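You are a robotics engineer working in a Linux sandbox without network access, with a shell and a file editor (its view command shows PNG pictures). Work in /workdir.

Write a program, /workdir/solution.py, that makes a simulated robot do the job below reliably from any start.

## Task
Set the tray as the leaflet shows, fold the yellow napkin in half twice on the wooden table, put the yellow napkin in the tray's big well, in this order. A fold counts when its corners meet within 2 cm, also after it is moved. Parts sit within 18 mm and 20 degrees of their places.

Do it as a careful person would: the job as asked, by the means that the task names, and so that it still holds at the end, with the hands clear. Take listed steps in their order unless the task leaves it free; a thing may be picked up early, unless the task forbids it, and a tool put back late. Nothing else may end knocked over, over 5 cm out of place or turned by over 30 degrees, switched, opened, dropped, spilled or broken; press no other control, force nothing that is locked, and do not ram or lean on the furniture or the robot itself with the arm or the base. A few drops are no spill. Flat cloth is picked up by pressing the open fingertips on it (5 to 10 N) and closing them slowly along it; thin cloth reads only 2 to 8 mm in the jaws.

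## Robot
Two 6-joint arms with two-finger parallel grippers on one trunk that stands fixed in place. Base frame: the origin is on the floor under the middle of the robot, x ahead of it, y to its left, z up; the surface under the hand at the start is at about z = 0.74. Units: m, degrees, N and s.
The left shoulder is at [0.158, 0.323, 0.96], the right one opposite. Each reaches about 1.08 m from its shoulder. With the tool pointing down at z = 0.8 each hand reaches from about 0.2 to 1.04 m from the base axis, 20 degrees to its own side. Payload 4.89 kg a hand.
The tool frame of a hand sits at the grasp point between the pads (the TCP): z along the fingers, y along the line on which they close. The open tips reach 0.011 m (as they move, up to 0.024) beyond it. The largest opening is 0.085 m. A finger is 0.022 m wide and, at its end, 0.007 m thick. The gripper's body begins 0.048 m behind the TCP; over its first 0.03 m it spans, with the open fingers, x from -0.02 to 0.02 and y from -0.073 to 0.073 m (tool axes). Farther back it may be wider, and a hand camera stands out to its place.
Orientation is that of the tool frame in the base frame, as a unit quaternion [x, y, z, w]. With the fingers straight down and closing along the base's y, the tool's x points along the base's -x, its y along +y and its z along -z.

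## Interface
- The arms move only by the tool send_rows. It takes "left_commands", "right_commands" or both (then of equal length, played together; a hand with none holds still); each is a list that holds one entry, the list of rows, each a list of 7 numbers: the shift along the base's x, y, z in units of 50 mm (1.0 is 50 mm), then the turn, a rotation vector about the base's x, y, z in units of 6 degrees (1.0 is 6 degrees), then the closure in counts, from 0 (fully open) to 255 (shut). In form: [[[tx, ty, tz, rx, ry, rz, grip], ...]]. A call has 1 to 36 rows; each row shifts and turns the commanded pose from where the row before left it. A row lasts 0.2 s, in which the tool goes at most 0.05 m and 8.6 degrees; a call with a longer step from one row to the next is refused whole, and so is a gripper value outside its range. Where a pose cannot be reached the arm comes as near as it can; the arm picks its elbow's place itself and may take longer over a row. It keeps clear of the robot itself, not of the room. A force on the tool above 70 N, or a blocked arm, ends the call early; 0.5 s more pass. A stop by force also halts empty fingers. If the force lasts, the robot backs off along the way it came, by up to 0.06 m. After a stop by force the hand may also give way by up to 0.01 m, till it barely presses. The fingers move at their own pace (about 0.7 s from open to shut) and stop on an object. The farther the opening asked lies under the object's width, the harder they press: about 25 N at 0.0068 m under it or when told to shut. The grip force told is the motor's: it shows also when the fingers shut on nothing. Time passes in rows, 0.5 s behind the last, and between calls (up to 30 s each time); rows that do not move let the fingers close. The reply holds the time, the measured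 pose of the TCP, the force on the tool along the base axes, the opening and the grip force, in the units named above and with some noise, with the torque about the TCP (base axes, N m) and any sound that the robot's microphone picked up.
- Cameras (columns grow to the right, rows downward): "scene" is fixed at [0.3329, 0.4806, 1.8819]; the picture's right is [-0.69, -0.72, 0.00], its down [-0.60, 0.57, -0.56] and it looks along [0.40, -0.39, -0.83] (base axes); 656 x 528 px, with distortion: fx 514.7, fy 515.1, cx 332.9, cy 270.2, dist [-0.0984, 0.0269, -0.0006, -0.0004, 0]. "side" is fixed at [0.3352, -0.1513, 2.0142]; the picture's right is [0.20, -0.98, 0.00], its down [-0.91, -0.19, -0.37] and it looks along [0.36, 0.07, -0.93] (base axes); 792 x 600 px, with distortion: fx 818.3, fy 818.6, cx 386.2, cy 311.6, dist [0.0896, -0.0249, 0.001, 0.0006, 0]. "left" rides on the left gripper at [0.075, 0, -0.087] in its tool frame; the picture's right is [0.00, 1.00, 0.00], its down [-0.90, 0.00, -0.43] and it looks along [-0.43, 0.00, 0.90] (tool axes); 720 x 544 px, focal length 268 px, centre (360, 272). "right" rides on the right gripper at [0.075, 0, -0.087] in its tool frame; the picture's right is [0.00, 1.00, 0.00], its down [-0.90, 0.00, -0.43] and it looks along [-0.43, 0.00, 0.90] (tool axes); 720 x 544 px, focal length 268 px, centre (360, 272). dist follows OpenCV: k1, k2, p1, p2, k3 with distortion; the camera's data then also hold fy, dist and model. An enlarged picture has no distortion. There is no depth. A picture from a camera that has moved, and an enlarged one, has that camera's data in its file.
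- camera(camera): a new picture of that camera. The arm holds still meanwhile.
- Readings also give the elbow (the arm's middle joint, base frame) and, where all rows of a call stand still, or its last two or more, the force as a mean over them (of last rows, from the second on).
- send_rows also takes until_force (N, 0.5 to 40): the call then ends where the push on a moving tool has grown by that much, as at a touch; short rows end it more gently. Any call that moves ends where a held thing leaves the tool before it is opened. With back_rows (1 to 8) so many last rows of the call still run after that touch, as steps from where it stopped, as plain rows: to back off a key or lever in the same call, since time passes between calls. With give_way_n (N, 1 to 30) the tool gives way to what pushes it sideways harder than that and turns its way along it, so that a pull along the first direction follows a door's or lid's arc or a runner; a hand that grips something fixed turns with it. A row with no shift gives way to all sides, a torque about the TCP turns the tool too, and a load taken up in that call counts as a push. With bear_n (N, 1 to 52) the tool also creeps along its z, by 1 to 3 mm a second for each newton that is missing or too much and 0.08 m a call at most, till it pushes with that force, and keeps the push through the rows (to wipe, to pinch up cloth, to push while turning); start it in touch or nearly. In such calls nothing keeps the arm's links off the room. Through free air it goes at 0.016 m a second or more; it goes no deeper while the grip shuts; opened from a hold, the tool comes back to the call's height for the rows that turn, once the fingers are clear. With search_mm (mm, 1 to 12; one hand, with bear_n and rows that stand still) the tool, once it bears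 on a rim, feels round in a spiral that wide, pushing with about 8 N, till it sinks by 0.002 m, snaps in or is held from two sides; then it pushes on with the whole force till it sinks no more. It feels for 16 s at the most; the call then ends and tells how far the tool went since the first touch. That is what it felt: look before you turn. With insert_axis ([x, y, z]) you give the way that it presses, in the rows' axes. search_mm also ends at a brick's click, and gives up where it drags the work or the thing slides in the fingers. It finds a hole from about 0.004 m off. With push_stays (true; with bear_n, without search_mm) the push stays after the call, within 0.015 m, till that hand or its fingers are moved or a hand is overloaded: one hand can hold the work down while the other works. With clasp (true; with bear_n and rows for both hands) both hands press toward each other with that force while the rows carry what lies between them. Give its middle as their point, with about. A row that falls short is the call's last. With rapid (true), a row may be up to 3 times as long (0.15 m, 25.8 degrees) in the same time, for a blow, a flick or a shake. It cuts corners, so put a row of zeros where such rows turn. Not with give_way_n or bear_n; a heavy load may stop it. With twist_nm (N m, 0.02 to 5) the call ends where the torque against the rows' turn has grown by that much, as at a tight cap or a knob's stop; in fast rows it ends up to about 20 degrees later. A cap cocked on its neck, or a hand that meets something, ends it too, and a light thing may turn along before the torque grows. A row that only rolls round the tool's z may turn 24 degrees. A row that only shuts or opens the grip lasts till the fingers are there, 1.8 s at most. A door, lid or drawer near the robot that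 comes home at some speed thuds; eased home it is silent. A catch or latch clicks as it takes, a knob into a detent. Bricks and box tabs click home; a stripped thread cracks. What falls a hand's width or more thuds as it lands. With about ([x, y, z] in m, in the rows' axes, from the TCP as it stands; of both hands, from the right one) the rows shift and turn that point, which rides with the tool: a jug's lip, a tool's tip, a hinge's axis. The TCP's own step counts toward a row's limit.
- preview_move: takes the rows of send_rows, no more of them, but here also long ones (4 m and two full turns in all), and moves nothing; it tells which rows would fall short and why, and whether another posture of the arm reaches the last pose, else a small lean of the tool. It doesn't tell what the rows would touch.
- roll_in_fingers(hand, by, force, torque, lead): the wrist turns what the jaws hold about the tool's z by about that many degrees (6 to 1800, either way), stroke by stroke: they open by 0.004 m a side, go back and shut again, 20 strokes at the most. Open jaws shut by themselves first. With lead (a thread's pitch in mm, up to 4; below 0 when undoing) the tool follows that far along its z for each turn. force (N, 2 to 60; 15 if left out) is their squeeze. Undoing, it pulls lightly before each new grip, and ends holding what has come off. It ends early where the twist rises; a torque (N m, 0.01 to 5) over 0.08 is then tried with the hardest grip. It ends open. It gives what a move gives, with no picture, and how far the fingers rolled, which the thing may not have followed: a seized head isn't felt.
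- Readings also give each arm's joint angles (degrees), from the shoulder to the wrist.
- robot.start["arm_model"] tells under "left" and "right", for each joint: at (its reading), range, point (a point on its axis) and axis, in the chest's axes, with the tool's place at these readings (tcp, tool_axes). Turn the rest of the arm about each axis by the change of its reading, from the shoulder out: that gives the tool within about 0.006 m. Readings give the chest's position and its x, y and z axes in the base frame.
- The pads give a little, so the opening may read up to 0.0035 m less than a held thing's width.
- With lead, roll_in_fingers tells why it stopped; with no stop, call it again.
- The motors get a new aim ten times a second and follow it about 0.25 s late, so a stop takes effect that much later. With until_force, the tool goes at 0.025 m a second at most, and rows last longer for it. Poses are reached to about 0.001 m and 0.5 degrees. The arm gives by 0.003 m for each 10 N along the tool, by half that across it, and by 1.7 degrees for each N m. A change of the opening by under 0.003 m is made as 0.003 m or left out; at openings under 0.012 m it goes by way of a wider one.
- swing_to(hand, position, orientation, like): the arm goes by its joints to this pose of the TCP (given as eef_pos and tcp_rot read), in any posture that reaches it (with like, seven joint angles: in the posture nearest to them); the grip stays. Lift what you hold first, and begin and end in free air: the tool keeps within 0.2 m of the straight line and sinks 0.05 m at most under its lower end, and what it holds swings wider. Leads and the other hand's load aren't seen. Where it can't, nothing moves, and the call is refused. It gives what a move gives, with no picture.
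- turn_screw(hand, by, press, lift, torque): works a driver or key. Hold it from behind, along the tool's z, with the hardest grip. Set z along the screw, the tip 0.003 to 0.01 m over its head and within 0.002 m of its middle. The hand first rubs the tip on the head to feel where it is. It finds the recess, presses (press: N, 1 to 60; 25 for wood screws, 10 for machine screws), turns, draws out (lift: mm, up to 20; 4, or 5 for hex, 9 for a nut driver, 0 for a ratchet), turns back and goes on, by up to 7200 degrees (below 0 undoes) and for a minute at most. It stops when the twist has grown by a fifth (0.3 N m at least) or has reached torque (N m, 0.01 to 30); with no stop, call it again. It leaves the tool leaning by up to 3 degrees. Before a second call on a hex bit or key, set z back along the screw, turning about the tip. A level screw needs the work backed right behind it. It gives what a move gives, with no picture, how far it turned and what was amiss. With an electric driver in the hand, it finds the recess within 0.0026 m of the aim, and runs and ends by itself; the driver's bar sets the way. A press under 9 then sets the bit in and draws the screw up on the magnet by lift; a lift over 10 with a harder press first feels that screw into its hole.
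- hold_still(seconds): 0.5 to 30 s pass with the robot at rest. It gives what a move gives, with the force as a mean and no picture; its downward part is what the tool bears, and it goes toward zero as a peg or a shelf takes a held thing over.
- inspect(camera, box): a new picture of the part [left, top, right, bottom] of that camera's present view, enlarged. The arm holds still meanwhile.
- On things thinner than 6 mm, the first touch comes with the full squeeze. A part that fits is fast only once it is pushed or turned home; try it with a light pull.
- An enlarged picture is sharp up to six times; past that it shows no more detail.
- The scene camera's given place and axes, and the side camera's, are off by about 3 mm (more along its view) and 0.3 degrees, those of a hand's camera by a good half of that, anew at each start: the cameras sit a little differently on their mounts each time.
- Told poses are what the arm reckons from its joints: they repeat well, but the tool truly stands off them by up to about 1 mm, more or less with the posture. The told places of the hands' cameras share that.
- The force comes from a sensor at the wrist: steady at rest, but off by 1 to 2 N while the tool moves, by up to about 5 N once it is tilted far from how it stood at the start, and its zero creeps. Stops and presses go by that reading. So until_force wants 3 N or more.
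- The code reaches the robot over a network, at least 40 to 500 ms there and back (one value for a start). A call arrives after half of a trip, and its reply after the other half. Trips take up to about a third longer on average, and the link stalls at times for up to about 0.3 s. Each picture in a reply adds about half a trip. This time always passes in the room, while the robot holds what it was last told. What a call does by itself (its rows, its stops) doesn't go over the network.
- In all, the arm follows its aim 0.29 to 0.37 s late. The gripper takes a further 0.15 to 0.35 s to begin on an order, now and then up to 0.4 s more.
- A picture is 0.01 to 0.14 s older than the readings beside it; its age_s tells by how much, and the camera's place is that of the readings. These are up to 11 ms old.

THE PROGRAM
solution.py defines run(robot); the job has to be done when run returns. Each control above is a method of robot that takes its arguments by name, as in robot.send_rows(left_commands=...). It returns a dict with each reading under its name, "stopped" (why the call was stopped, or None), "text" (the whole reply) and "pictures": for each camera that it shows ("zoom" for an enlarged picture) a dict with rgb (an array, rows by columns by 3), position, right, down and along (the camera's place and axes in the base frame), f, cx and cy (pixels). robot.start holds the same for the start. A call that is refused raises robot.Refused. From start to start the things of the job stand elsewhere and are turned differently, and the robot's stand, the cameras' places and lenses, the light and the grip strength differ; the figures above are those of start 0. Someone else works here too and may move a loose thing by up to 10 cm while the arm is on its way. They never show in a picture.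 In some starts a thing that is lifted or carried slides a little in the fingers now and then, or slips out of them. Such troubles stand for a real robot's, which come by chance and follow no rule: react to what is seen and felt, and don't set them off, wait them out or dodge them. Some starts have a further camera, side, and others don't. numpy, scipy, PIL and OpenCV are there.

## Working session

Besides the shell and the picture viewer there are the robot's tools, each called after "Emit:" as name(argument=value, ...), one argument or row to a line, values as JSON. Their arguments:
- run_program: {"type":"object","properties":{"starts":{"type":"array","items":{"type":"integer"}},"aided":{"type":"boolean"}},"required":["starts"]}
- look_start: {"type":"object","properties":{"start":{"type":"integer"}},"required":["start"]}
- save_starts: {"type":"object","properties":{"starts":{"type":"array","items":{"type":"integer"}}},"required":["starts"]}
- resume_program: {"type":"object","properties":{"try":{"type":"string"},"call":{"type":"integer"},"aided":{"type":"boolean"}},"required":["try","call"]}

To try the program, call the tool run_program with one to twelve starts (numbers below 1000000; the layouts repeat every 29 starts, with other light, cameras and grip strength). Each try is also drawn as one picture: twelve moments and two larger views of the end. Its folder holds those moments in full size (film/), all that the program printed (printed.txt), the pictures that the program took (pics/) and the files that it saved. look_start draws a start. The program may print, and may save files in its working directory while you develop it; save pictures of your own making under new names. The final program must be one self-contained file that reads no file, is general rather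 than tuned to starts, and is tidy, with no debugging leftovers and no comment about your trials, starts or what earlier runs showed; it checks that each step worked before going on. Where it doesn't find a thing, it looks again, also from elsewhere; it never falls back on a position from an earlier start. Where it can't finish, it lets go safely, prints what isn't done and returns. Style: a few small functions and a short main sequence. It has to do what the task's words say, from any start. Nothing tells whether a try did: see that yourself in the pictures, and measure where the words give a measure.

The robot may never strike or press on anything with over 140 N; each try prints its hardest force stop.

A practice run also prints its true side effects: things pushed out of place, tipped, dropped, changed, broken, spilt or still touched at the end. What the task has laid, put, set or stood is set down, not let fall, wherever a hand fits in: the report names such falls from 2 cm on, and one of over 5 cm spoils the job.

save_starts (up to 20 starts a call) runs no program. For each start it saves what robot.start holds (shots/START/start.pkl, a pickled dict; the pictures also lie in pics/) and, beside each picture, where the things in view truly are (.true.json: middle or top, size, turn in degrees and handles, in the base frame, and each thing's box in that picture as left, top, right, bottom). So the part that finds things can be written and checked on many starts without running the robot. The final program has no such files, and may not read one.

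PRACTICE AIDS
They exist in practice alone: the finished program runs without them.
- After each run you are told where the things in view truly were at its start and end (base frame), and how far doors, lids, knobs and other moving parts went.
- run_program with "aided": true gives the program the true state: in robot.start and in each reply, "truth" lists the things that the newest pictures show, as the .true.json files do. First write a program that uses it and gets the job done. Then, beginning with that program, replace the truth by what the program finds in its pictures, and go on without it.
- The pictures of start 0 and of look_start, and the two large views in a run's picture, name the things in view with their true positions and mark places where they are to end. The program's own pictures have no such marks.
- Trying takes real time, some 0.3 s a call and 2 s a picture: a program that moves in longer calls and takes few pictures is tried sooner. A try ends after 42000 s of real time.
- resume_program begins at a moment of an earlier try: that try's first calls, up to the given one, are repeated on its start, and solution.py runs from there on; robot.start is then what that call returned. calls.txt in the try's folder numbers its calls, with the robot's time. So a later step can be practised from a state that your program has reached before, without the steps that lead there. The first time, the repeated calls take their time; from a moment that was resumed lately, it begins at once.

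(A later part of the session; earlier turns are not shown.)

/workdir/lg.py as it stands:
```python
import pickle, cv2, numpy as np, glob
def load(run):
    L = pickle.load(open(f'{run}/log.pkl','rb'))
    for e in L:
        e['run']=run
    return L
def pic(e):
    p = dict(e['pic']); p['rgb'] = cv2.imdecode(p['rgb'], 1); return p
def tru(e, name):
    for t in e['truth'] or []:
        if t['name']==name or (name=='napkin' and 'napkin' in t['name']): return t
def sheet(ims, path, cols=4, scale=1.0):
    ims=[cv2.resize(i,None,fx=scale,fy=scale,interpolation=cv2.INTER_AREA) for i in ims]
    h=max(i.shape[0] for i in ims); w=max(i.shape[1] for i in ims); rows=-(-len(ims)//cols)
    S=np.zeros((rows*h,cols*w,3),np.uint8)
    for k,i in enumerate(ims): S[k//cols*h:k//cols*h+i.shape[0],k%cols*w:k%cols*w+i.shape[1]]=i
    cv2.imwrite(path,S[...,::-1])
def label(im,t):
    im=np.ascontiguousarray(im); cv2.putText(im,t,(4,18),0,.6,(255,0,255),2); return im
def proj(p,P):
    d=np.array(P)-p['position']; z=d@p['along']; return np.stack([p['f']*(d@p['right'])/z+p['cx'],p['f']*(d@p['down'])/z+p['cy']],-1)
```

Emit:
run_program(
  starts=[1039,1016,1019,1023,1027],
)

```text
start 1039: the program ran to its end; ended at 657 s after 352 calls; force stops 0; side effects: none; picture: runs/052_start1039/film.png
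truly, at the start (base frame, m): small saucer middle [0.803, 0.284, 0.745], turned -122.0 degrees; small pudding glass middle [0.815, 0.18, 0.774], turned -167.0 degrees; crumb pot middle [0.715, 0.336, 0.757], turned -80.0 degrees; spoon rest middle [0.892, 0.281, 0.746], turned 132.0 degrees; crumb pot lid middle [0.789, 0.369, 0.753], turned -3.0 degrees; red sundae spoon middle [0.94, 0.403, 0.746], turned -30.0 degrees; yellow napkin middle [0.84, -0.047, 0.755], its own corners [[0.892, -0.025, 0.741], [0.87, -0.116, 0.777], [0.768, -0.151, 0.741], [0.804, 0.077, 0.745]], 35% lying open; wooden table top [0.947, -0.045, 0.74], turned -90.0 degrees; tray's big well top [0.803, -0.37, 0.745], turned -90.0 degrees; serving tray middle [0.875, -0.37, 0.749], turned -90.0 degrees
truly, at the end (base frame, m): small saucer middle [1.0, -0.318, 0.749], turned -153.0 degrees; small pudding glass middle [0.999, -0.318, 0.783], turned 148.0 degrees; crumb pot middle [1.004, -0.417, 0.762], turned -112.0 degrees; spoon rest middle [0.941, -0.37, 0.751], turned 90.0 degrees; crumb pot lid middle [1.003, -0.418, 0.787], turned -66.0 degrees; red sundae spoon middle [0.937, -0.389, 0.76], turned -90.0 degrees; yellow napkin middle [0.808, -0.368, 0.748], its own corners [[0.736, -0.292, 0.747], [0.731, -0.293, 0.747], [0.728, -0.293, 0.746], [0.736, -0.295, 0.752]], 26% lying open; wooden table top [0.947, -0.045, 0.74], turned -90.0 degrees; tray's big well top [0.803, -0.37, 0.745], turned -90.0 degrees; serving tray middle [0.875, -0.37, 0.749], turned -90.0 degrees; tray leaflet middle [1.114, 0.045, 0.873], turned -89.0 degrees
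The tray is set and the folded napkin lies in its big well.

start 1016: the program ran to its end; ended at 587 s after 298 calls; force stops 0; side effects: none; picture: runs/052_start1016/film.png
truly, at the start (base frame, m): small saucer middle [0.914, 0.32, 0.745], turned -106.0 degrees; small pudding glass middle [0.668, 0.121, 0.774], turned 122.0 degrees; crumb pot middle [0.743, 0.37, 0.757], turned 34.0 degrees; spoon rest middle [0.812, 0.078, 0.746], turned 12.0 degrees; crumb pot lid middle [0.68, 0.235, 0.753], turned -93.0 degrees; red sundae spoon middle [0.913, 0.188, 0.746], turned 97.0 degrees; yellow napkin middle [0.808, -0.136, 0.756], its own corners [[0.845, -0.095, 0.741], [0.893, -0.173, 0.759], [0.813, -0.254, 0.741], [0.716, -0.037, 0.741]], 34% lying open; wooden table top [0.897, -0.095, 0.74], turned -90.0 degrees; tray's big well top [0.753, -0.42, 0.745], turned -90.0 degrees; serving tray middle [0.825, -0.42, 0.749], turned -90.0 degrees
truly, at the end (base frame, m): small saucer middle [0.952, -0.372, 0.749], turned 146.0 degrees; small pudding glass middle [0.951, -0.371, 0.783], turned 80.0 degrees; crumb pot middle [0.953, -0.474, 0.762], turned -70.0 degrees; spoon rest middle [0.89, -0.421, 0.751], turned -90.0 degrees; crumb pot lid middle [0.952, -0.475, 0.787], turned -138.0 degrees; red sundae spoon middle [0.887, -0.438, 0.76], turned -90.0 degrees; yellow napkin middle [0.759, -0.428, 0.748], its own corners [[0.689, -0.344, 0.751], [0.683, -0.353, 0.746], [0.687, -0.358, 0.75], [0.68, -0.36, 0.746]], 26% lying open; wooden table top [0.897, -0.095, 0.74], turned -90.0 degrees; tray's big well top [0.753, -0.42, 0.745], turned -90.0 degrees; serving tray middle [0.825, -0.42, 0.749], turned -90.0 degrees; tray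 leaflet middle [1.078, -0.037, 0.873], turned -90.0 degrees
Trying again: stopped in row 5 (left hand): the held thing left the tool; the commanded pose is now the measured one
The tray is set and the folded napkin lies in its big well.

start 1019: the program ran to its end; ended at 680 s after 306 calls; force stops 0; side effects: none; picture: runs/052_start1019/film.png
truly, at the start (base frame, m): small saucer middle [0.75, 0.114, 0.745], turned 153.0 degrees; small pudding glass middle [0.817, 0.305, 0.774], turned -179.0 degrees; crumb pot middle [0.672, 0.355, 0.757], turned -62.0 degrees; spoon rest middle [0.747, 0.244, 0.746], turned 94.0 degrees; crumb pot lid middle [0.909, 0.115, 0.753], turned -86.0 degrees; red sundae spoon middle [0.955, 0.341, 0.746], turned 177.0 degrees; yellow napkin middle [0.818, -0.127, 0.756], its own corners [[0.832, -0.088, 0.741], [0.908, -0.124, 0.743], [0.854, -0.219, 0.741], [0.683, -0.064, 0.741]], 36% lying open; wooden table top [0.897, -0.095, 0.74], turned -90.0 degrees; tray's big well top [0.753, -0.42, 0.745], turned -90.0 degrees; serving tray middle [0.825, -0.42, 0.749], turned -90.0 degrees
truly, at the end (base frame, m): small saucer middle [0.95, -0.373, 0.749], turned 107.0 degrees; small pudding glass middle [0.949, -0.373, 0.783], turned 172.0 degrees; crumb pot middle [0.957, -0.47, 0.762], turned -92.0 degrees; spoon rest middle [0.891, -0.421, 0.751], turned 91.0 degrees; crumb pot lid middle [0.956, -0.469, 0.787], turned -130.0 degrees; red sundae spoon middle [0.893, -0.439, 0.76], turned -90.0 degrees; yellow napkin middle [0.747, -0.424, 0.749], its own corners [[0.679, -0.346, 0.746], [0.676, -0.352, 0.746], [0.68, -0.349, 0.748], [0.68, -0.345, 0.746]], 25% lying open; wooden table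 top [0.897, -0.095, 0.74], turned -90.0 degrees; tray's big well top [0.753, -0.42, 0.745], turned -90.0 degrees; serving tray middle [0.825, -0.42, 0.749], turned -90.0 degrees; tray leaflet middle [1.084, -0.044, 0.873], turned -87.0 degrees
Trying again: stopped in row 11 (left hand): the held thing left the tool; the commanded pose is now the measured one
The tray is set and the folded napkin lies in its big well.

start 1023: the program ran to its end; ended at 647 s after 309 calls; force stops 0; side effects: none; picture: runs/052_start1023/film.png
truly, at the start (base frame, m): small saucer middle [0.957, 0.19, 0.745], turned -53.0 degrees; small pudding glass middle [0.812, 0.327, 0.774], turned -170.0 degrees; crumb pot middle [0.769, 0.209, 0.757], turned 16.0 degrees; spoon rest middle [0.851, 0.106, 0.746], turned 95.0 degrees; crumb pot lid middle [0.719, 0.316, 0.753], turned 75.0 degrees; red sundae spoon middle [0.928, 0.362, 0.746], turned -68.0 degrees; yellow napkin middle [0.845, -0.068, 0.754], its own corners [[0.87, -0.035, 0.741], [0.936, -0.072, 0.754], [0.901, -0.181, 0.742], [0.722, -0.003, 0.743]], 36% lying open; wooden table top [0.948, -0.045, 0.74], turned -90.0 degrees; tray's big well top [0.803, -0.37, 0.745], turned -90.0 degrees; serving tray middle [0.875, -0.37, 0.749], turned -90.0 degrees
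truly, at the end (base frame, m): small saucer middle [1.001, -0.321, 0.749], turned -98.0 degrees; small pudding glass middle [1.001, -0.322, 0.783], turned 133.0 degrees; crumb pot middle [1.003, -0.421, 0.762], turned 1.0 degrees; spoon rest middle [0.94, -0.371, 0.751], turned 89.0 degrees; crumb pot lid middle [1.002, -0.421, 0.787], turned 33.0 degrees; red sundae spoon middle [0.939, -0.39, 0.76], turned -90.0 degrees; yellow napkin middle [0.797, -0.369, 0.751], its own corners [[0.733, -0.293, 0.747], [0.739, -0.288, 0.746], [0.733, -0.291, 0.746], [0.742, -0.299, 0.75]], 23% lying open; wooden table top [0.948, -0.045, 0.74], turned -90.0 degrees; tray's big well top [0.803, -0.37, 0.745], turned -90.0 degrees; serving tray middle [0.875, -0.37, 0.749], turned -90.0 degrees; tray leaflet middle [1.129, -0.004, 0.873], turned -94.0 degrees
The tray is set and the folded napkin lies in its big well.

start 1027: the program ran to its end; ended at 499 s after 229 calls; force stops 0; side effects: none; picture: runs/052_start1027/film.png
truly, at the start (base frame, m): small saucer middle [0.761, -0.484, 0.745], turned -138.0 degrees; small pudding glass middle [0.712, -0.399, 0.774], turned -130.0 degrees; crumb pot middle [0.755, -0.281, 0.757], turned -117.0 degrees; spoon rest middle [0.821, -0.417, 0.746], turned 95.0 degrees; crumb pot lid middle [0.877, -0.145, 0.753], turned 86.0 degrees; red sundae spoon middle [0.928, -0.292, 0.746], turned -48.0 degrees; yellow napkin middle [0.558, -0.528, 0.755], its own corners [[0.601, -0.534, 0.741], [0.56, -0.623, 0.748], [0.444, -0.577, 0.741], [0.589, -0.396, 0.741]], 37% lying open; wooden table top [0.674, -0.595, 0.74], turned -135.0 degrees; tray's big well top [0.342, -0.723, 0.745], turned -135.0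 degrees; serving tray middle [0.393, -0.774, 0.749], turned -135.0 degrees
truly, at the end (base frame, m): small saucer middle [0.517, -0.83, 0.749], turned -168.0 degrees; small pudding glass middle [0.517, -0.83, 0.783], turned -176.0 degrees; crumb pot middle [0.447, -0.904, 0.762], turned 152.0 degrees; spoon rest middle [0.442, -0.816, 0.751], turned 45.0 degrees; crumb pot lid middle [0.446, -0.903, 0.787], turned 26.0 degrees; red sundae spoon middle [0.428, -0.83, 0.76], turned -135.0 degrees; yellow napkin middle [0.341, -0.729, 0.748], its own corners [[0.347, -0.624, 0.746], [0.352, -0.626, 0.746], [0.336, -0.626, 0.748], [0.34, -0.624, 0.746]], 26% lying open; wooden table top [0.674, -0.595, 0.74], turned -135.0 degrees; tray's big well top [0.342, -0.723, 0.745], turned -135.0 degrees; serving tray middle [0.393, -0.774, 0.749], turned -135.0 degrees; tray leaflet middle [0.854, -0.661, 0.873], turned -132.0 degrees
The tray is set and the folded napkin lies in its big well.
```

```bash
cd /workdir; cat cmap.py pp.py; for r in 051_start310 052_start1016 052_start1019; do echo $r; cat runs/$r/printed.txt; head -3 runs/$r/calls.txt | cut -c1-200; grep -n -i "stop\|left the" runs/$r/calls.txt | grep -v "as much" | cut -c1-200 | head; done
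```

```text
import sys,glob,os
d=sys.argv[1]; calls=[l.split() for l in open(d+'/calls.txt') if l[0].isdigit()]
cams=[c for c in calls if c[3]=='camera']; pics=[os.path.basename(f)[:-4] for f in sorted(glob.glob(d+'/pics/*.png')) if '/000_' not in f]
print(len(cams),len(pics),' '.join(f'{c[0]}={p[:5]}' for c,p in zip(cams,pics) if int(sys.argv[2])<=int(p[:3])<=int(sys.argv[3])))
"""program pictures of a plain run: python pp.py RUN scale S:n,n ..."""
import sys,glob,cv2
from lg import *
ims=[]
for a in sys.argv[3:]:
    s,ns=a.split(':')
    for n in ns.split(','):
        f=glob.glob(f'runs/{sys.argv[1]}_start{s}/pics/{int(n):03d}_*.png')[0]
        ims.append(label(cv2.imread(f)[...,::-1].copy(),f'{s}:{n}'+f[-9:-4]))
sheet(ims,'pics/a.png',4,float(sys.argv[2]))
051_start310
Trying again: stopped in row 5 (right hand): the held thing left the tool; the commanded pose is now the measured one
The tray is set and the folded napkin lies in its big well.
1 0.2 s camera
2 2.7 s send_rows
3 5.7 s send_rows
052_start1016
Trying again: stopped in row 5 (left hand): the held thing left the tool; the commanded pose is now the measured one
The tray is set and the folded napkin lies in its big well.
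1 0.1 s camera
2 3.0 s send_rows
3 5.4 s send_rows
052_start1019
Trying again: stopped in row 11 (left hand): the held thing left the tool; the commanded pose is now the measured one
The tray is set and the folded napkin lies in its big well.
1 0.2 s camera
2 2.4 s send_rows
3 5.5 s send_rows
```

```bash
cd /workdir && cat > ov.py <<'E'
"""overview of a plain run's pictures: python ov.py DIR from to step scale"""
import sys,glob,cv2
from lg import *
fs=[f for f in sorted(glob.glob(sys.argv[1]+'/pics/*t.png')) if '/000_' not in f][int(sys.argv[2]):int(sys.argv[3]):int(sys.argv[4])]
sheet([label(cv2.resize(cv2.imread(f)[...,::-1],None,fx=float(sys.argv[5]),fy=float(sys.argv[5]),interpolation=cv2.INTER_AREA),f.split('/')[-1][:5]) for f in fs],'pics/a.png',int(1750/720/float(sys.argv[5])),1)
E
python ov.py runs/052_start1016 0 200 1 0.24
```

```text
(no output)
```

View /workdir/pics/a.png

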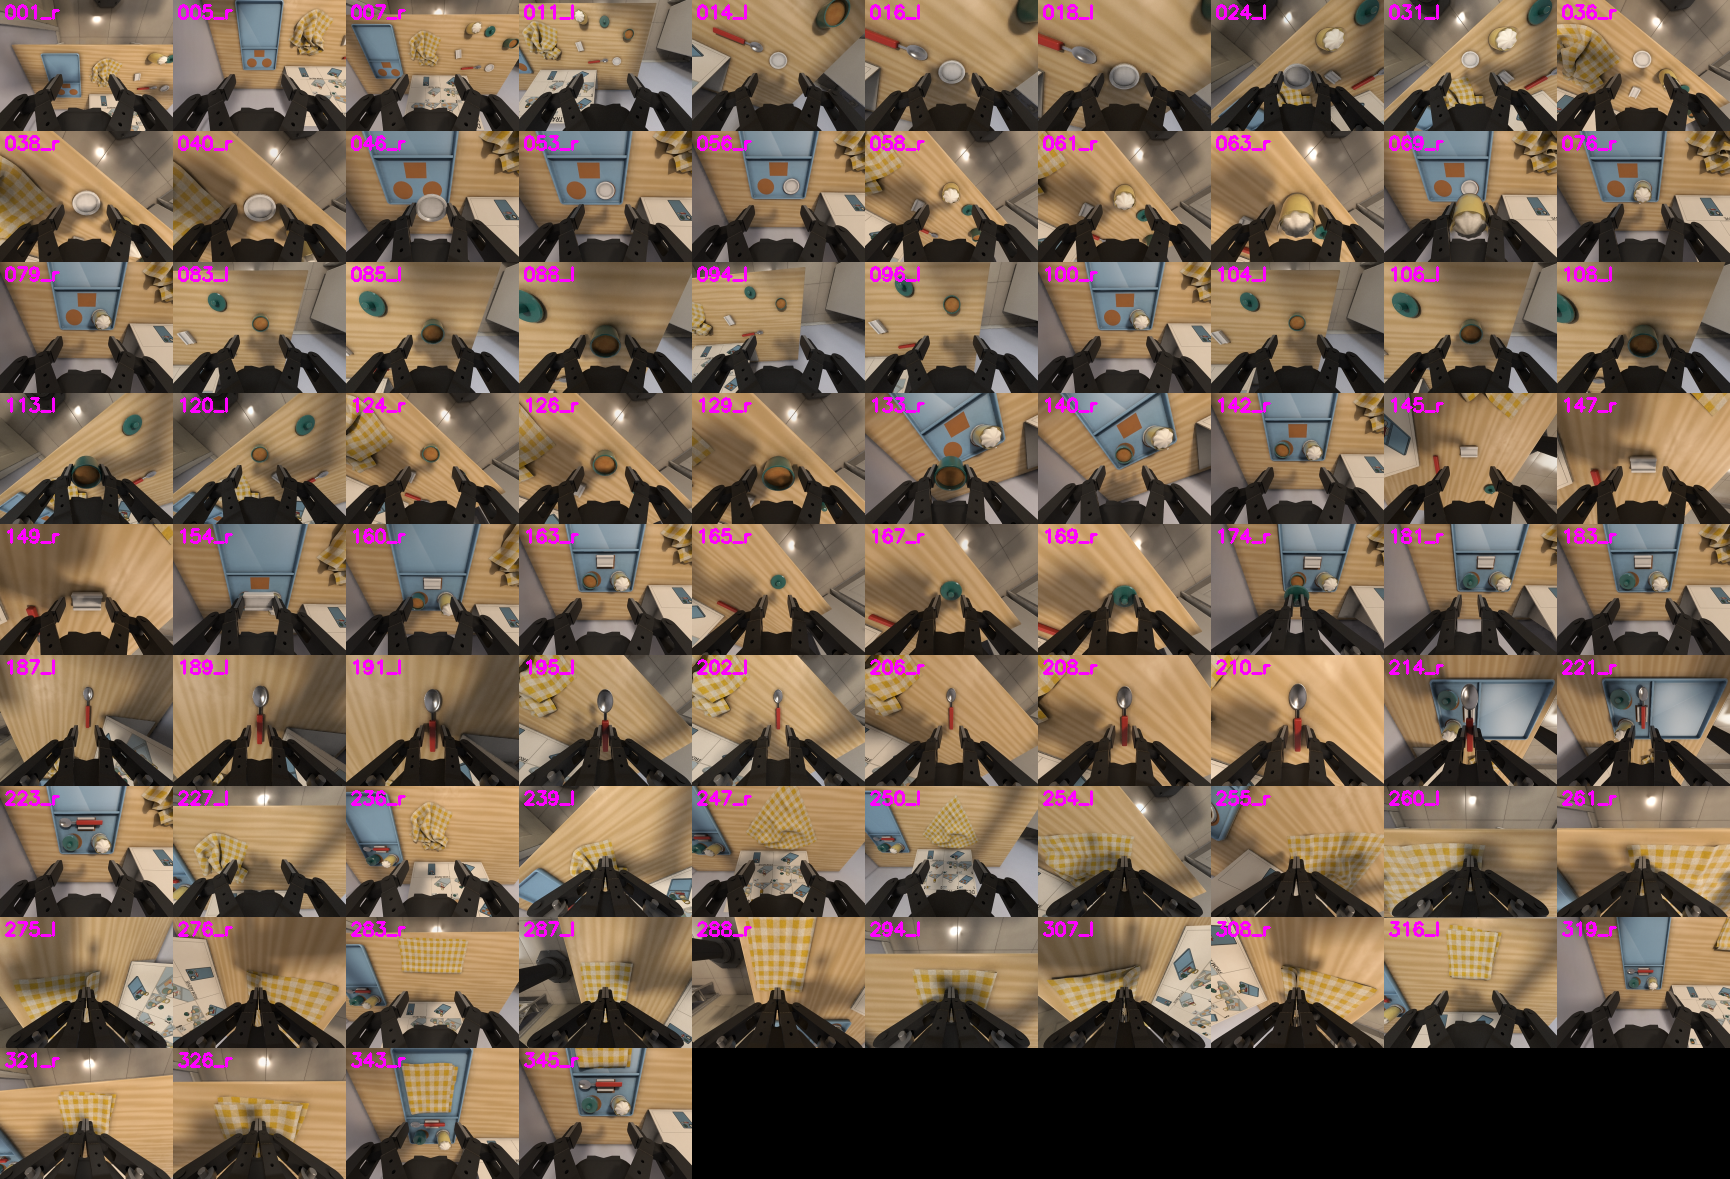

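```bash
cd /workdir && python ov.py runs/052_start1019 0 66 1 0.2 && cp pics/a.png pics/b.png && python ov.py runs/051_start310 0 84 1 0.2 && python -c "
import cv2,numpy as np
cv2.imwrite('/workdir/pics/a.png',np.vstack([cv2.imread('/workdir/pics/b.png'),cv2.imread('/workdir/pics/a.png')]))"
```

```text
(no output)
```

View /workdir/pics/a.png

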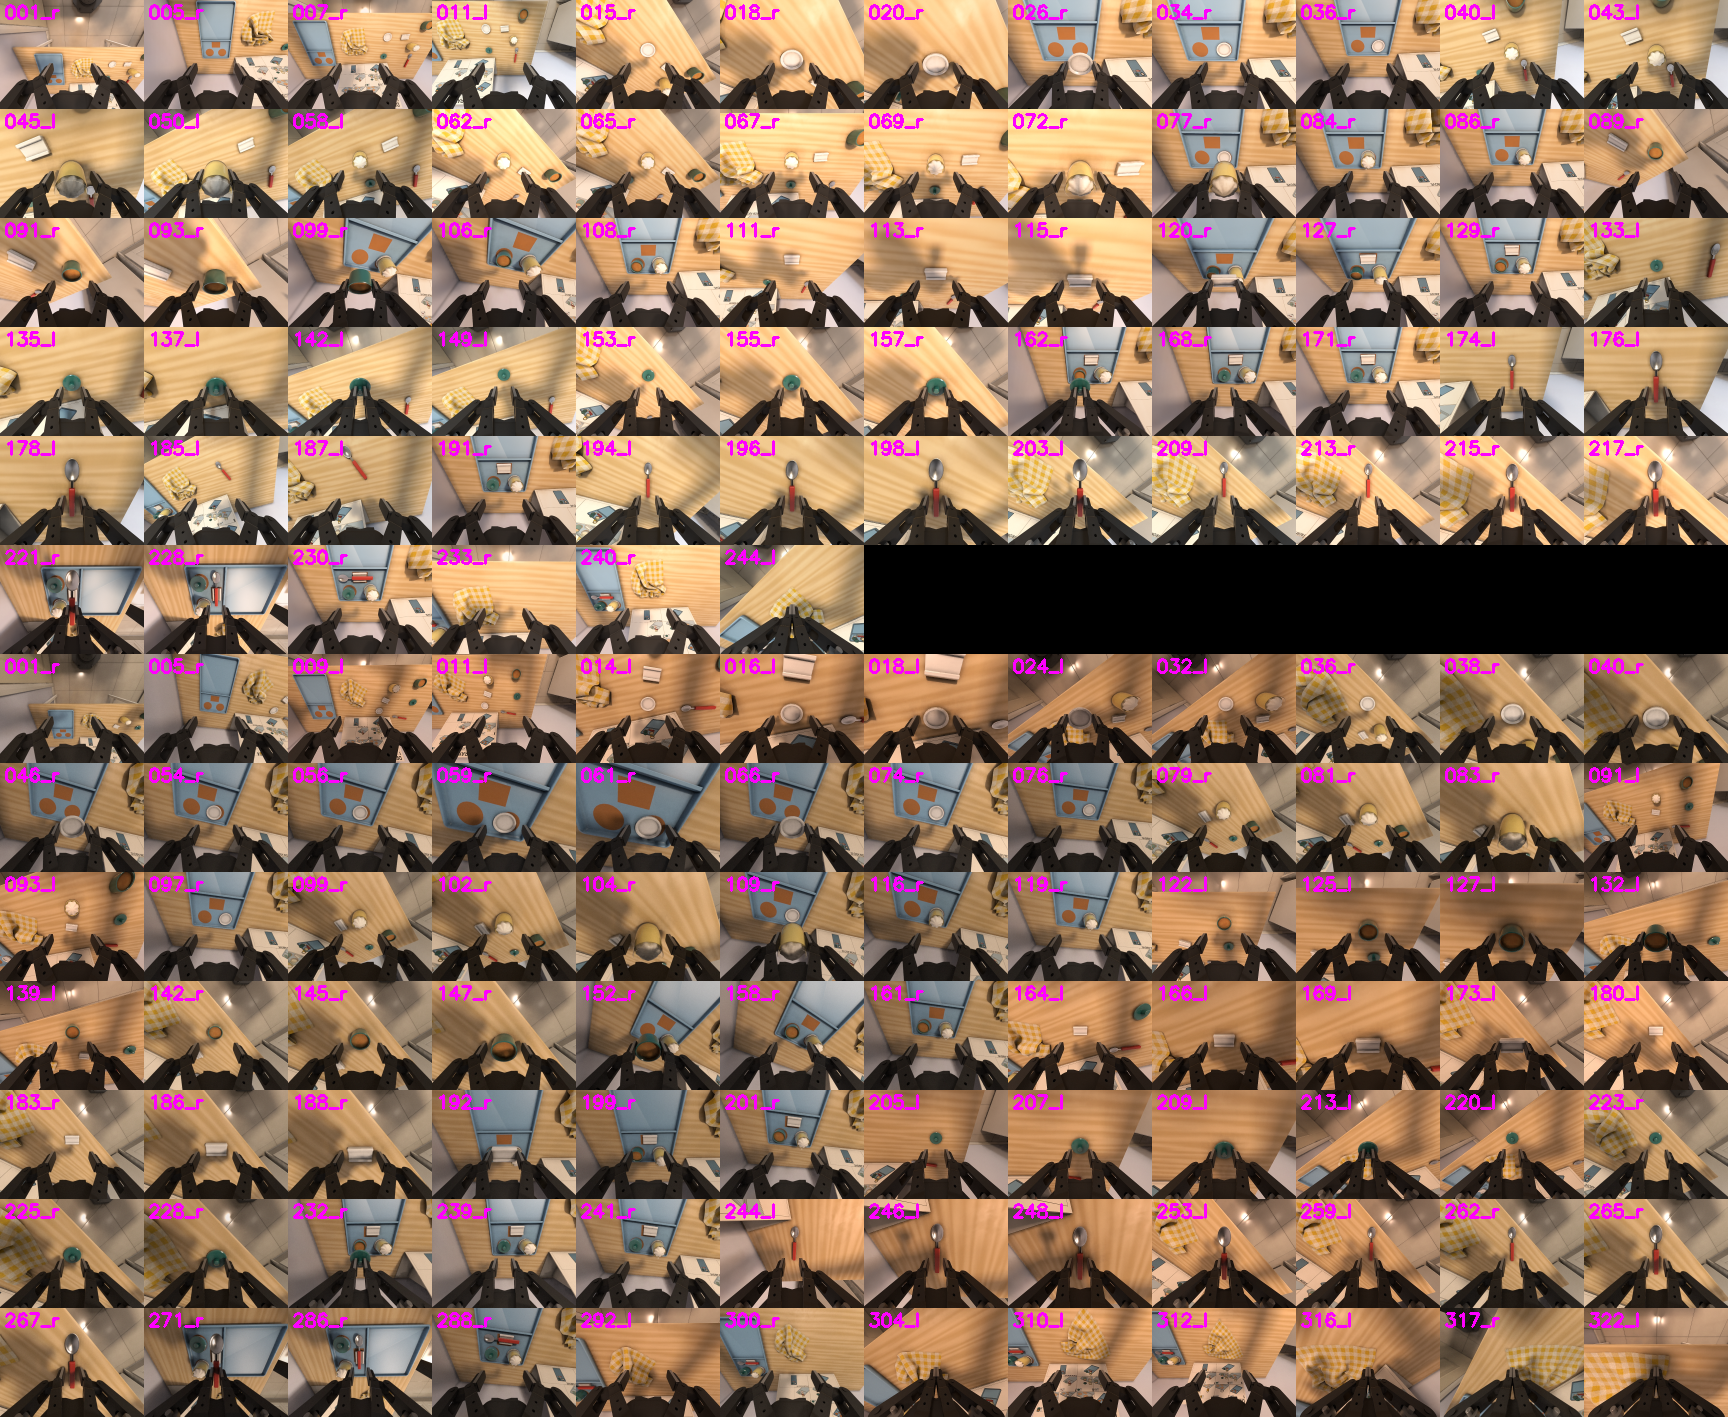

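Emit:
run_program(
  starts=[1024,1028,1033,1022,1026],
)

```text
start 1024: the program ran to its end; ended at 636 s after 305 calls; force stops 0; side effects: none; picture: runs/053_start1024/film.png
truly, at the start (base frame, m): small saucer middle [0.923, 0.101, 0.745], turned 91.0 degrees; small pudding glass middle [0.66, 0.156, 0.774], turned -62.0 degrees; crumb pot middle [0.764, 0.287, 0.757], turned -110.0 degrees; spoon rest middle [0.815, 0.181, 0.746], turned -115.0 degrees; crumb pot lid middle [0.913, 0.234, 0.753], turned -170.0 degrees; red sundae spoon middle [1.028, 0.399, 0.746], turned 73.0 degrees; yellow napkin middle [0.777, -0.093, 0.756], its own corners [[0.81, -0.051, 0.741], [0.849, -0.118, 0.751], [0.801, -0.212, 0.741], [0.685, -0.005, 0.741]], 33% lying open; wooden table top [0.897, -0.045, 0.74], turned -90.0 degrees; tray's big well top [0.753, -0.37, 0.745], turned -90.0 degrees; serving tray middle [0.825, -0.37, 0.749], turned -90.0 degrees
truly, at the end (base frame, m): small saucer middle [0.952, -0.321, 0.749], turned 61.0 degrees; small pudding glass middle [0.951, -0.32, 0.783], turned -106.0 degrees; crumb pot middle [0.956, -0.42, 0.762], turned -140.0 degrees; spoon rest middle [0.889, -0.372, 0.751], turned -90.0 degrees; crumb pot lid middle [0.955, -0.421, 0.787], turned 145.0 degrees; red sundae spoon middle [0.887, -0.394, 0.76], turned -90.0 degrees; yellow napkin middle [0.749, -0.37, 0.749], its own corners [[0.684, -0.297, 0.748], [0.682, -0.291, 0.747], [0.682, -0.29, 0.746], [0.68, -0.301, 0.75]], 25% lying open; wooden table top [0.897, -0.045, 0.74], turned -90.0 degrees; tray's big well top [0.753, -0.37, 0.745], turned -90.0 degrees; serving tray middle [0.825, -0.37, 0.749], turned -90.0 degrees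; tray leaflet middle [1.089, 0.025, 0.873], turned -90.0 degrees
The tray is set and the folded napkin lies in its big well.

start 1028: the program ran to its end; ended at 893 s after 468 calls; force stops 0; side effects: none; picture: runs/053_start1028/film.png
truly, at the start (base frame, m): small saucer middle [0.893, 0.141, 0.745], turned -80.0 degrees; small pudding glass middle [0.676, 0.157, 0.774], turned -18.0 degrees; crumb pot middle [0.674, 0.368, 0.757], turned -100.0 degrees; spoon rest middle [0.928, -0.113, 0.746], turned -101.0 degrees; crumb pot lid middle [0.867, 0.335, 0.753], turned -42.0 degrees; red sundae spoon middle [0.783, 0.154, 0.746], turned -107.0 degrees; yellow napkin middle [0.764, -0.091, 0.755], its own corners [[0.795, -0.072, 0.741], [0.845, -0.135, 0.747], [0.773, -0.17, 0.741], [0.668, 0.009, 0.741]], 34% lying open; wooden table top [0.898, -0.095, 0.74], turned -90.0 degrees; tray's big well top [0.753, -0.42, 0.745], turned -90.0 degrees; serving tray middle [0.825, -0.42, 0.749], turned -90.0 degrees
truly, at the end (base frame, m): small saucer middle [0.949, -0.369, 0.749], turned -154.0 degrees; small pudding glass middle [0.948, -0.369, 0.783], turned -63.0 degrees; crumb pot middle [0.958, -0.471, 0.762], turned -124.0 degrees; spoon rest middle [0.89, -0.422, 0.751], turned -90.0 degrees; crumb pot lid middle [0.958, -0.471, 0.787], turned -101.0 degrees; red sundae spoon middle [0.889, -0.435, 0.76], turned -90.0 degrees; yellow napkin middle [0.747, -0.006, 0.743], its own corners [[0.668, -0.075, 0.741], [0.678, -0.059, 0.74], [0.674, -0.084, 0.742], [0.677, -0.106, 0.741]], 29% lying open; wooden table top [0.898, -0.095, 0.74], turned -90.0 degrees; tray's big well top [0.753, -0.42, 0.745], turned -90.0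 degrees; tray leaflet middle [1.088, -0.011, 0.873], turned -93.0 degrees; serving tray middle [0.825, -0.42, 0.749], turned -90.0 degrees
Trying again: the napkin has moved
Stopped, as the napkin could not be folded. Not done: fold the napkin twice and put it in the big well; see that the tray is still set

start 1033: the program ran to its end; ended at 654 s after 267 calls; force stops 0; side effects: none; picture: runs/053_start1033/film.png
truly, at the start (base frame, m): small saucer middle [0.725, -0.439, 0.745], turned 110.0 degrees; small pudding glass middle [0.668, -0.271, 0.774], turned -52.0 degrees; crumb pot middle [0.945, -0.251, 0.757], turned 146.0 degrees; spoon rest middle [0.861, -0.292, 0.746], turned -54.0 degrees; crumb pot lid middle [0.794, -0.34, 0.753], turned -59.0 degrees; red sundae spoon middle [1.009, -0.395, 0.746], turned -149.0 degrees; yellow napkin middle [0.54, -0.515, 0.758], its own corners [[0.575, -0.52, 0.741], [0.569, -0.601, 0.768], [0.479, -0.566, 0.741], [0.556, -0.389, 0.744]], 30% lying open; wooden table top [0.674, -0.595, 0.74], turned -135.0 degrees; tray's big well top [0.342, -0.723, 0.745], turned -135.0 degrees; serving tray middle [0.393, -0.774, 0.749], turned -135.0 degrees
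truly, at the end (base frame, m): small saucer middle [0.517, -0.831, 0.749], turned 65.0 degrees; small pudding glass middle [0.516, -0.83, 0.783], turned -112.0 degrees; crumb pot middle [0.446, -0.903, 0.762], turned 57.0 degrees; spoon rest middle [0.437, -0.821, 0.751], turned -136.0 degrees; crumb pot lid middle [0.445, -0.904, 0.787], turned -104.0 degrees; red sundae spoon middle [0.422, -0.836, 0.76], turned -135.0 degrees; yellow napkin middle [0.339, -0.728, 0.747], its own corners [[0.342, -0.623, 0.746], [0.335, -0.623, 0.745], [0.335, -0.624, 0.748], [0.333, -0.621, 0.746]], 26% lying open; wooden table top [0.674, -0.595, 0.74], turned -135.0 degrees; tray's big well top [0.342, -0.723, 0.745], turned -135.0 degrees; serving tray middle [0.393, -0.774, 0.749], turned -135.0 degrees; tray leaflet middle [0.865, -0.676, 0.873], turned -136.0 degrees
The tray is set and the folded napkin lies in its big well.

start 1022: the program ran to its end; ended at 607 s after 305 calls; force stops 0; side effects: none; picture: runs/053_start1022/film.png
truly, at the start (base frame, m): small saucer middle [0.884, 0.115, 0.745], turned -99.0 degrees; small pudding glass middle [0.717, 0.116, 0.774], turned 118.0 degrees; crumb pot middle [0.711, 0.247, 0.757], turned -114.0 degrees; spoon rest middle [0.941, 0.001, 0.746], turned 150.0 degrees; crumb pot lid middle [0.704, 0.368, 0.753], turned -123.0 degrees; red sundae spoon middle [0.896, 0.247, 0.746], turned -15.0 degrees; yellow napkin middle [0.749, -0.118, 0.756], its own corners [[0.782, -0.084, 0.74], [0.838, -0.163, 0.751], [0.749, -0.227, 0.741], [0.674, -0.01, 0.741]], 33% lying open; wooden table top [0.898, -0.095, 0.74], turned -90.0 degrees; tray's big well top [0.753, -0.42, 0.745], turned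 -90.0 degrees; serving tray middle [0.825, -0.42, 0.749], turned -90.0 degrees
truly, at the end (base frame, m): small saucer middle [0.956, -0.37, 0.749], turned -129.0 degrees; small pudding glass middle [0.956, -0.369, 0.783], turned 78.0 degrees; crumb pot middle [0.956, -0.47, 0.762], turned -149.0 degrees; spoon rest middle [0.892, -0.42, 0.751], turned 90.0 degrees; crumb pot lid middle [0.955, -0.469, 0.787], turned 172.0 degrees; red sundae spoon middle [0.889, -0.441, 0.76], turned -90.0 degrees; yellow napkin middle [0.753, -0.421, 0.748], its own corners [[0.682, -0.345, 0.747], [0.68, -0.343, 0.746], [0.682, -0.349, 0.748], [0.679, -0.346, 0.747]], 25% lying open; wooden table top [0.898, -0.095, 0.74], turned -90.0 degrees; tray's big well top [0.753, -0.42, 0.745], turned -90.0 degrees; serving tray middle [0.825, -0.42, 0.749], turned -90.0 degrees; tray leaflet middle [1.089, -0.018, 0.873], turned -90.0 degrees
The tray is set and the folded napkin lies in its big well.

start 1026: the program ran to its end; ended at 345 s after 164 calls; force stops 0; side effects: none; picture: runs/053_start1026/film.png
truly, at the start (base frame, m): small saucer middle [0.855, 0.151, 0.745], turned 163.0 degrees; small pudding glass middle [0.66, 0.266, 0.774], turned -67.0 degrees; crumb pot middle [0.889, 0.403, 0.757], turned 5.0 degrees; spoon rest middle [1.082, 0.323, 0.746], turned -3.0 degrees; crumb pot lid middle [0.772, 0.3, 0.753], turned 92.0 degrees; red sundae spoon middle [0.687, 0.386, 0.746], turned -160.0 degrees; yellow napkin middle [0.772, 0.051, 0.754], its own corners [[0.803, 0.065, 0.741], [0.85, 0.01, 0.745], [0.754, -0.043, 0.74], [0.691, 0.164, 0.741]], 34% lying open; wooden table top [0.897, 0.005, 0.74], turned -90.0 degrees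; tray's big well top [0.753, -0.32, 0.745], turned -90.0 degrees; serving tray middle [0.825, -0.32, 0.749], turned -90.0 degrees
truly, at the end (base frame, m): small saucer middle [0.955, -0.269, 0.749], turned 117.0 degrees; small pudding glass middle [0.954, -0.268, 0.783], turned -100.0 degrees; crumb pot middle [0.95, -0.368, 0.762], turned -40.0 degrees; spoon rest middle [1.003, 0.344, 0.746], turned -4.0 degrees; crumb pot lid middle [0.772, 0.3, 0.753], turned 92.0 degrees; red sundae spoon middle [0.687, 0.386, 0.746], turned -160.0 degrees; yellow napkin middle [0.772, 0.051, 0.754], its own corners [[0.803, 0.065, 0.741], [0.85, 0.01, 0.745], [0.754, -0.043, 0.74], [0.691, 0.164, 0.741]], 34% lying open; wooden table top [0.897, 0.005, 0.74], turned -90.0 degrees; tray's big well top [0.753, -0.32, 0.745], turned -90.0 degrees; tray leaflet middle [1.089, 0.075, 0.873], turned -90.0 degrees; serving tray middle [0.825, -0.32, 0.749], turned -90.0 degrees
Stopped, as the rest could not be brought to its place. Not done: set the tray; fold the napkin twice and put it in the big well; see that the tray is still set
```

```bash
cd /workdir; ls runs/053_start1026/pics/*t.png | wc -l; python ov.py runs/053_start1026 32 100 1 0.34; python cmap.py runs/053_start1026 100 400
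```

```text
47
45 45 80=101_r 82=103_r 90=114_l 92=116_l 99=125_l 101=127_l 108=136_l 110=138_l 117=146_l 119=149_l 126=157_l 128=159_l 135=167_l 137=169_l 144=177_l 146=179_l 153=187_l 155=189_l 162=197_l 164=199_l
```

View /workdir/pics/a.png

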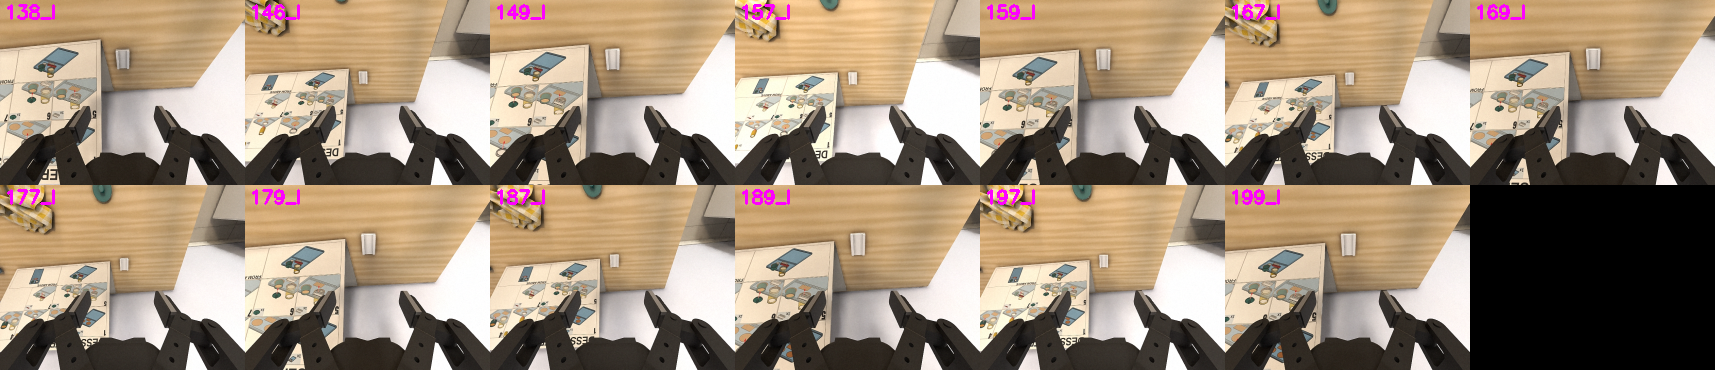

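```bash
cd /workdir && ls runs/053_start1028/pics/*t.png | wc -l; python ov.py runs/053_start1028 64 200 1 0.27; python cmap.py runs/053_start1028 230 700
```

```text
124
122 122 202=237_r 204=239_r 206=241_r 213=249_r 216=253_l 222=259_l 224=261_l 226=263_l 232=270_l 235=273_r 237=275_r 243=282_r 245=284_r 248=287_l 255=295_r 257=297_r 259=299_r 265=306_r 267=308_r 269=310_r 271=312_r 277=318_r 279=320_r 281=323_r 283=325_r 289=331_r 291=333_r 293=335_r 295=337_r 301=344_r 303=346_r 306=349_l 313=357_r 315=359_r 317=361_r 320=364_l 324=368_r 326=370_r 328=373_r 334=379_r 336=381_r 338=383_r 341=386_l 348=394_r 351=397_l 353=399_l 359=406_l 361=408_l 364=411_l 365=412_r 370=417_l 371=418_r 383=431_l 384=432_r 388=436_l 389=437_r 393=442_l 394=443_r 398=447_l 399=448_r 403=452_l 404=453_r 411=461_r 414=464_l 421=471_r 424=475_l 430=481_l 433=484_l 434=485_r 440=492_l 452=504_l 453=505_r 460=513_r 463=516_l
```

View /workdir/pics/a.png

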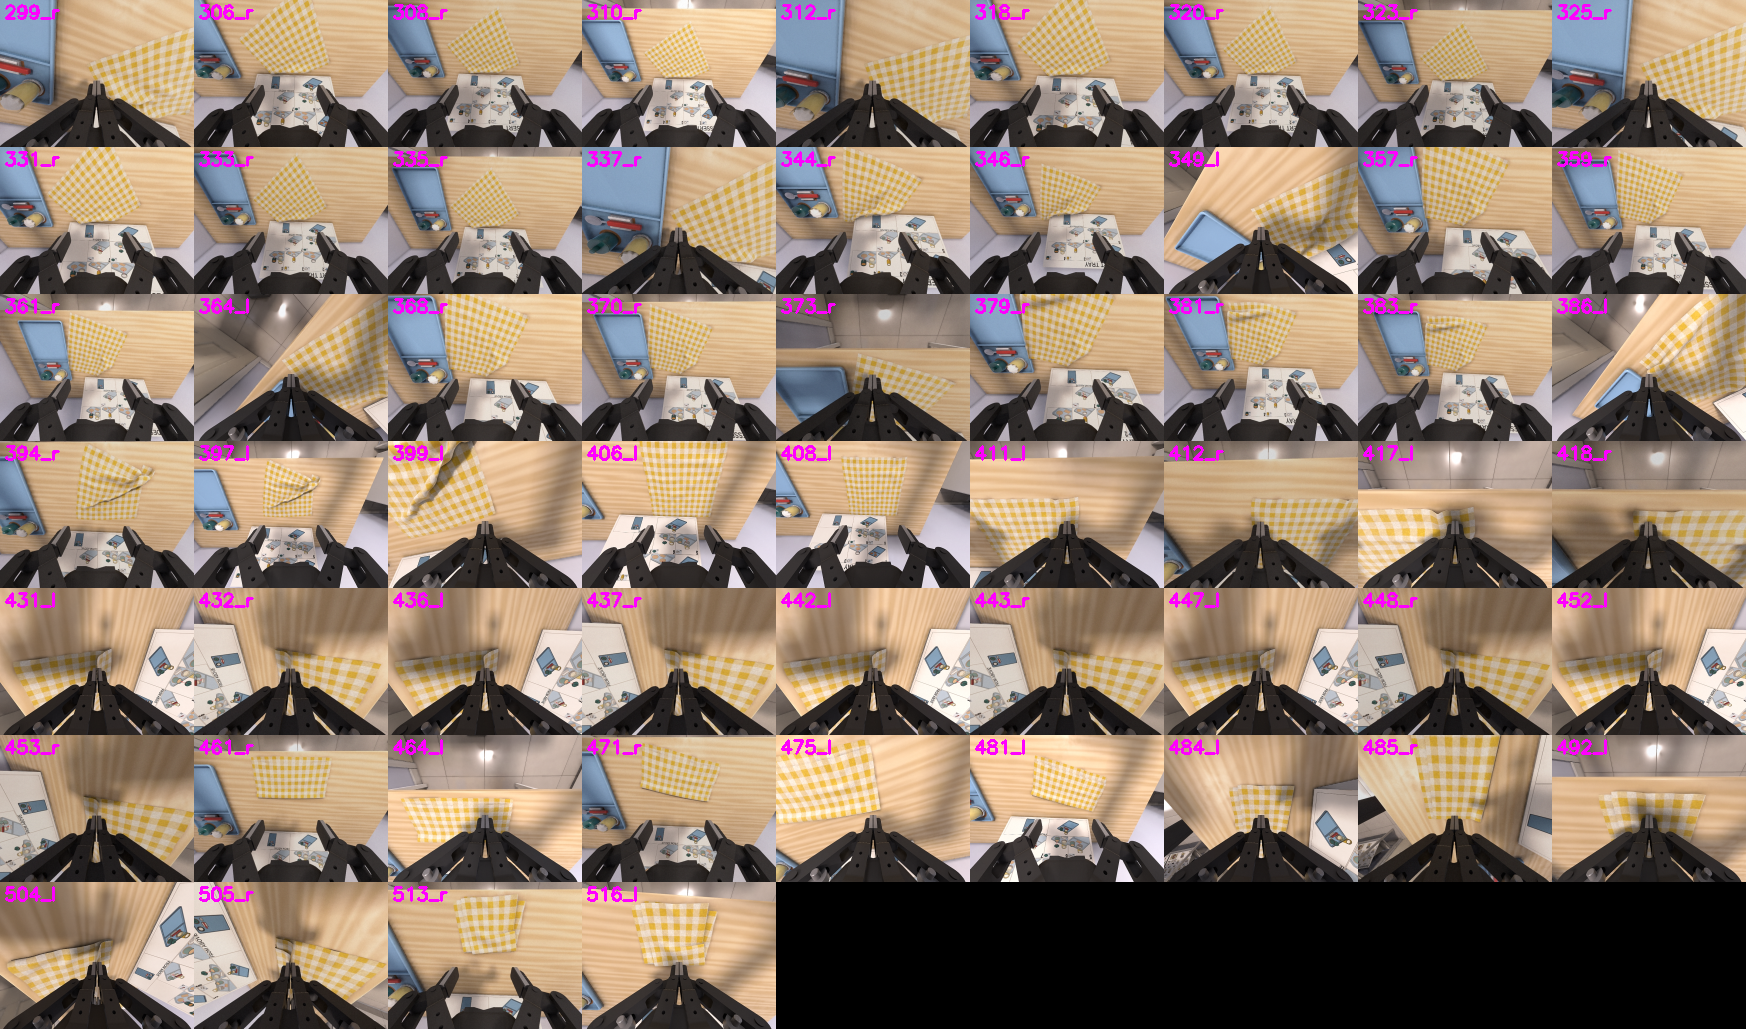

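```bash
cd /workdir && python pp.py 053 0.6 1028:287,295,297,299,308,408,417,418,431,432,452,453,461,471,492,513
```

```text
(no output)
```

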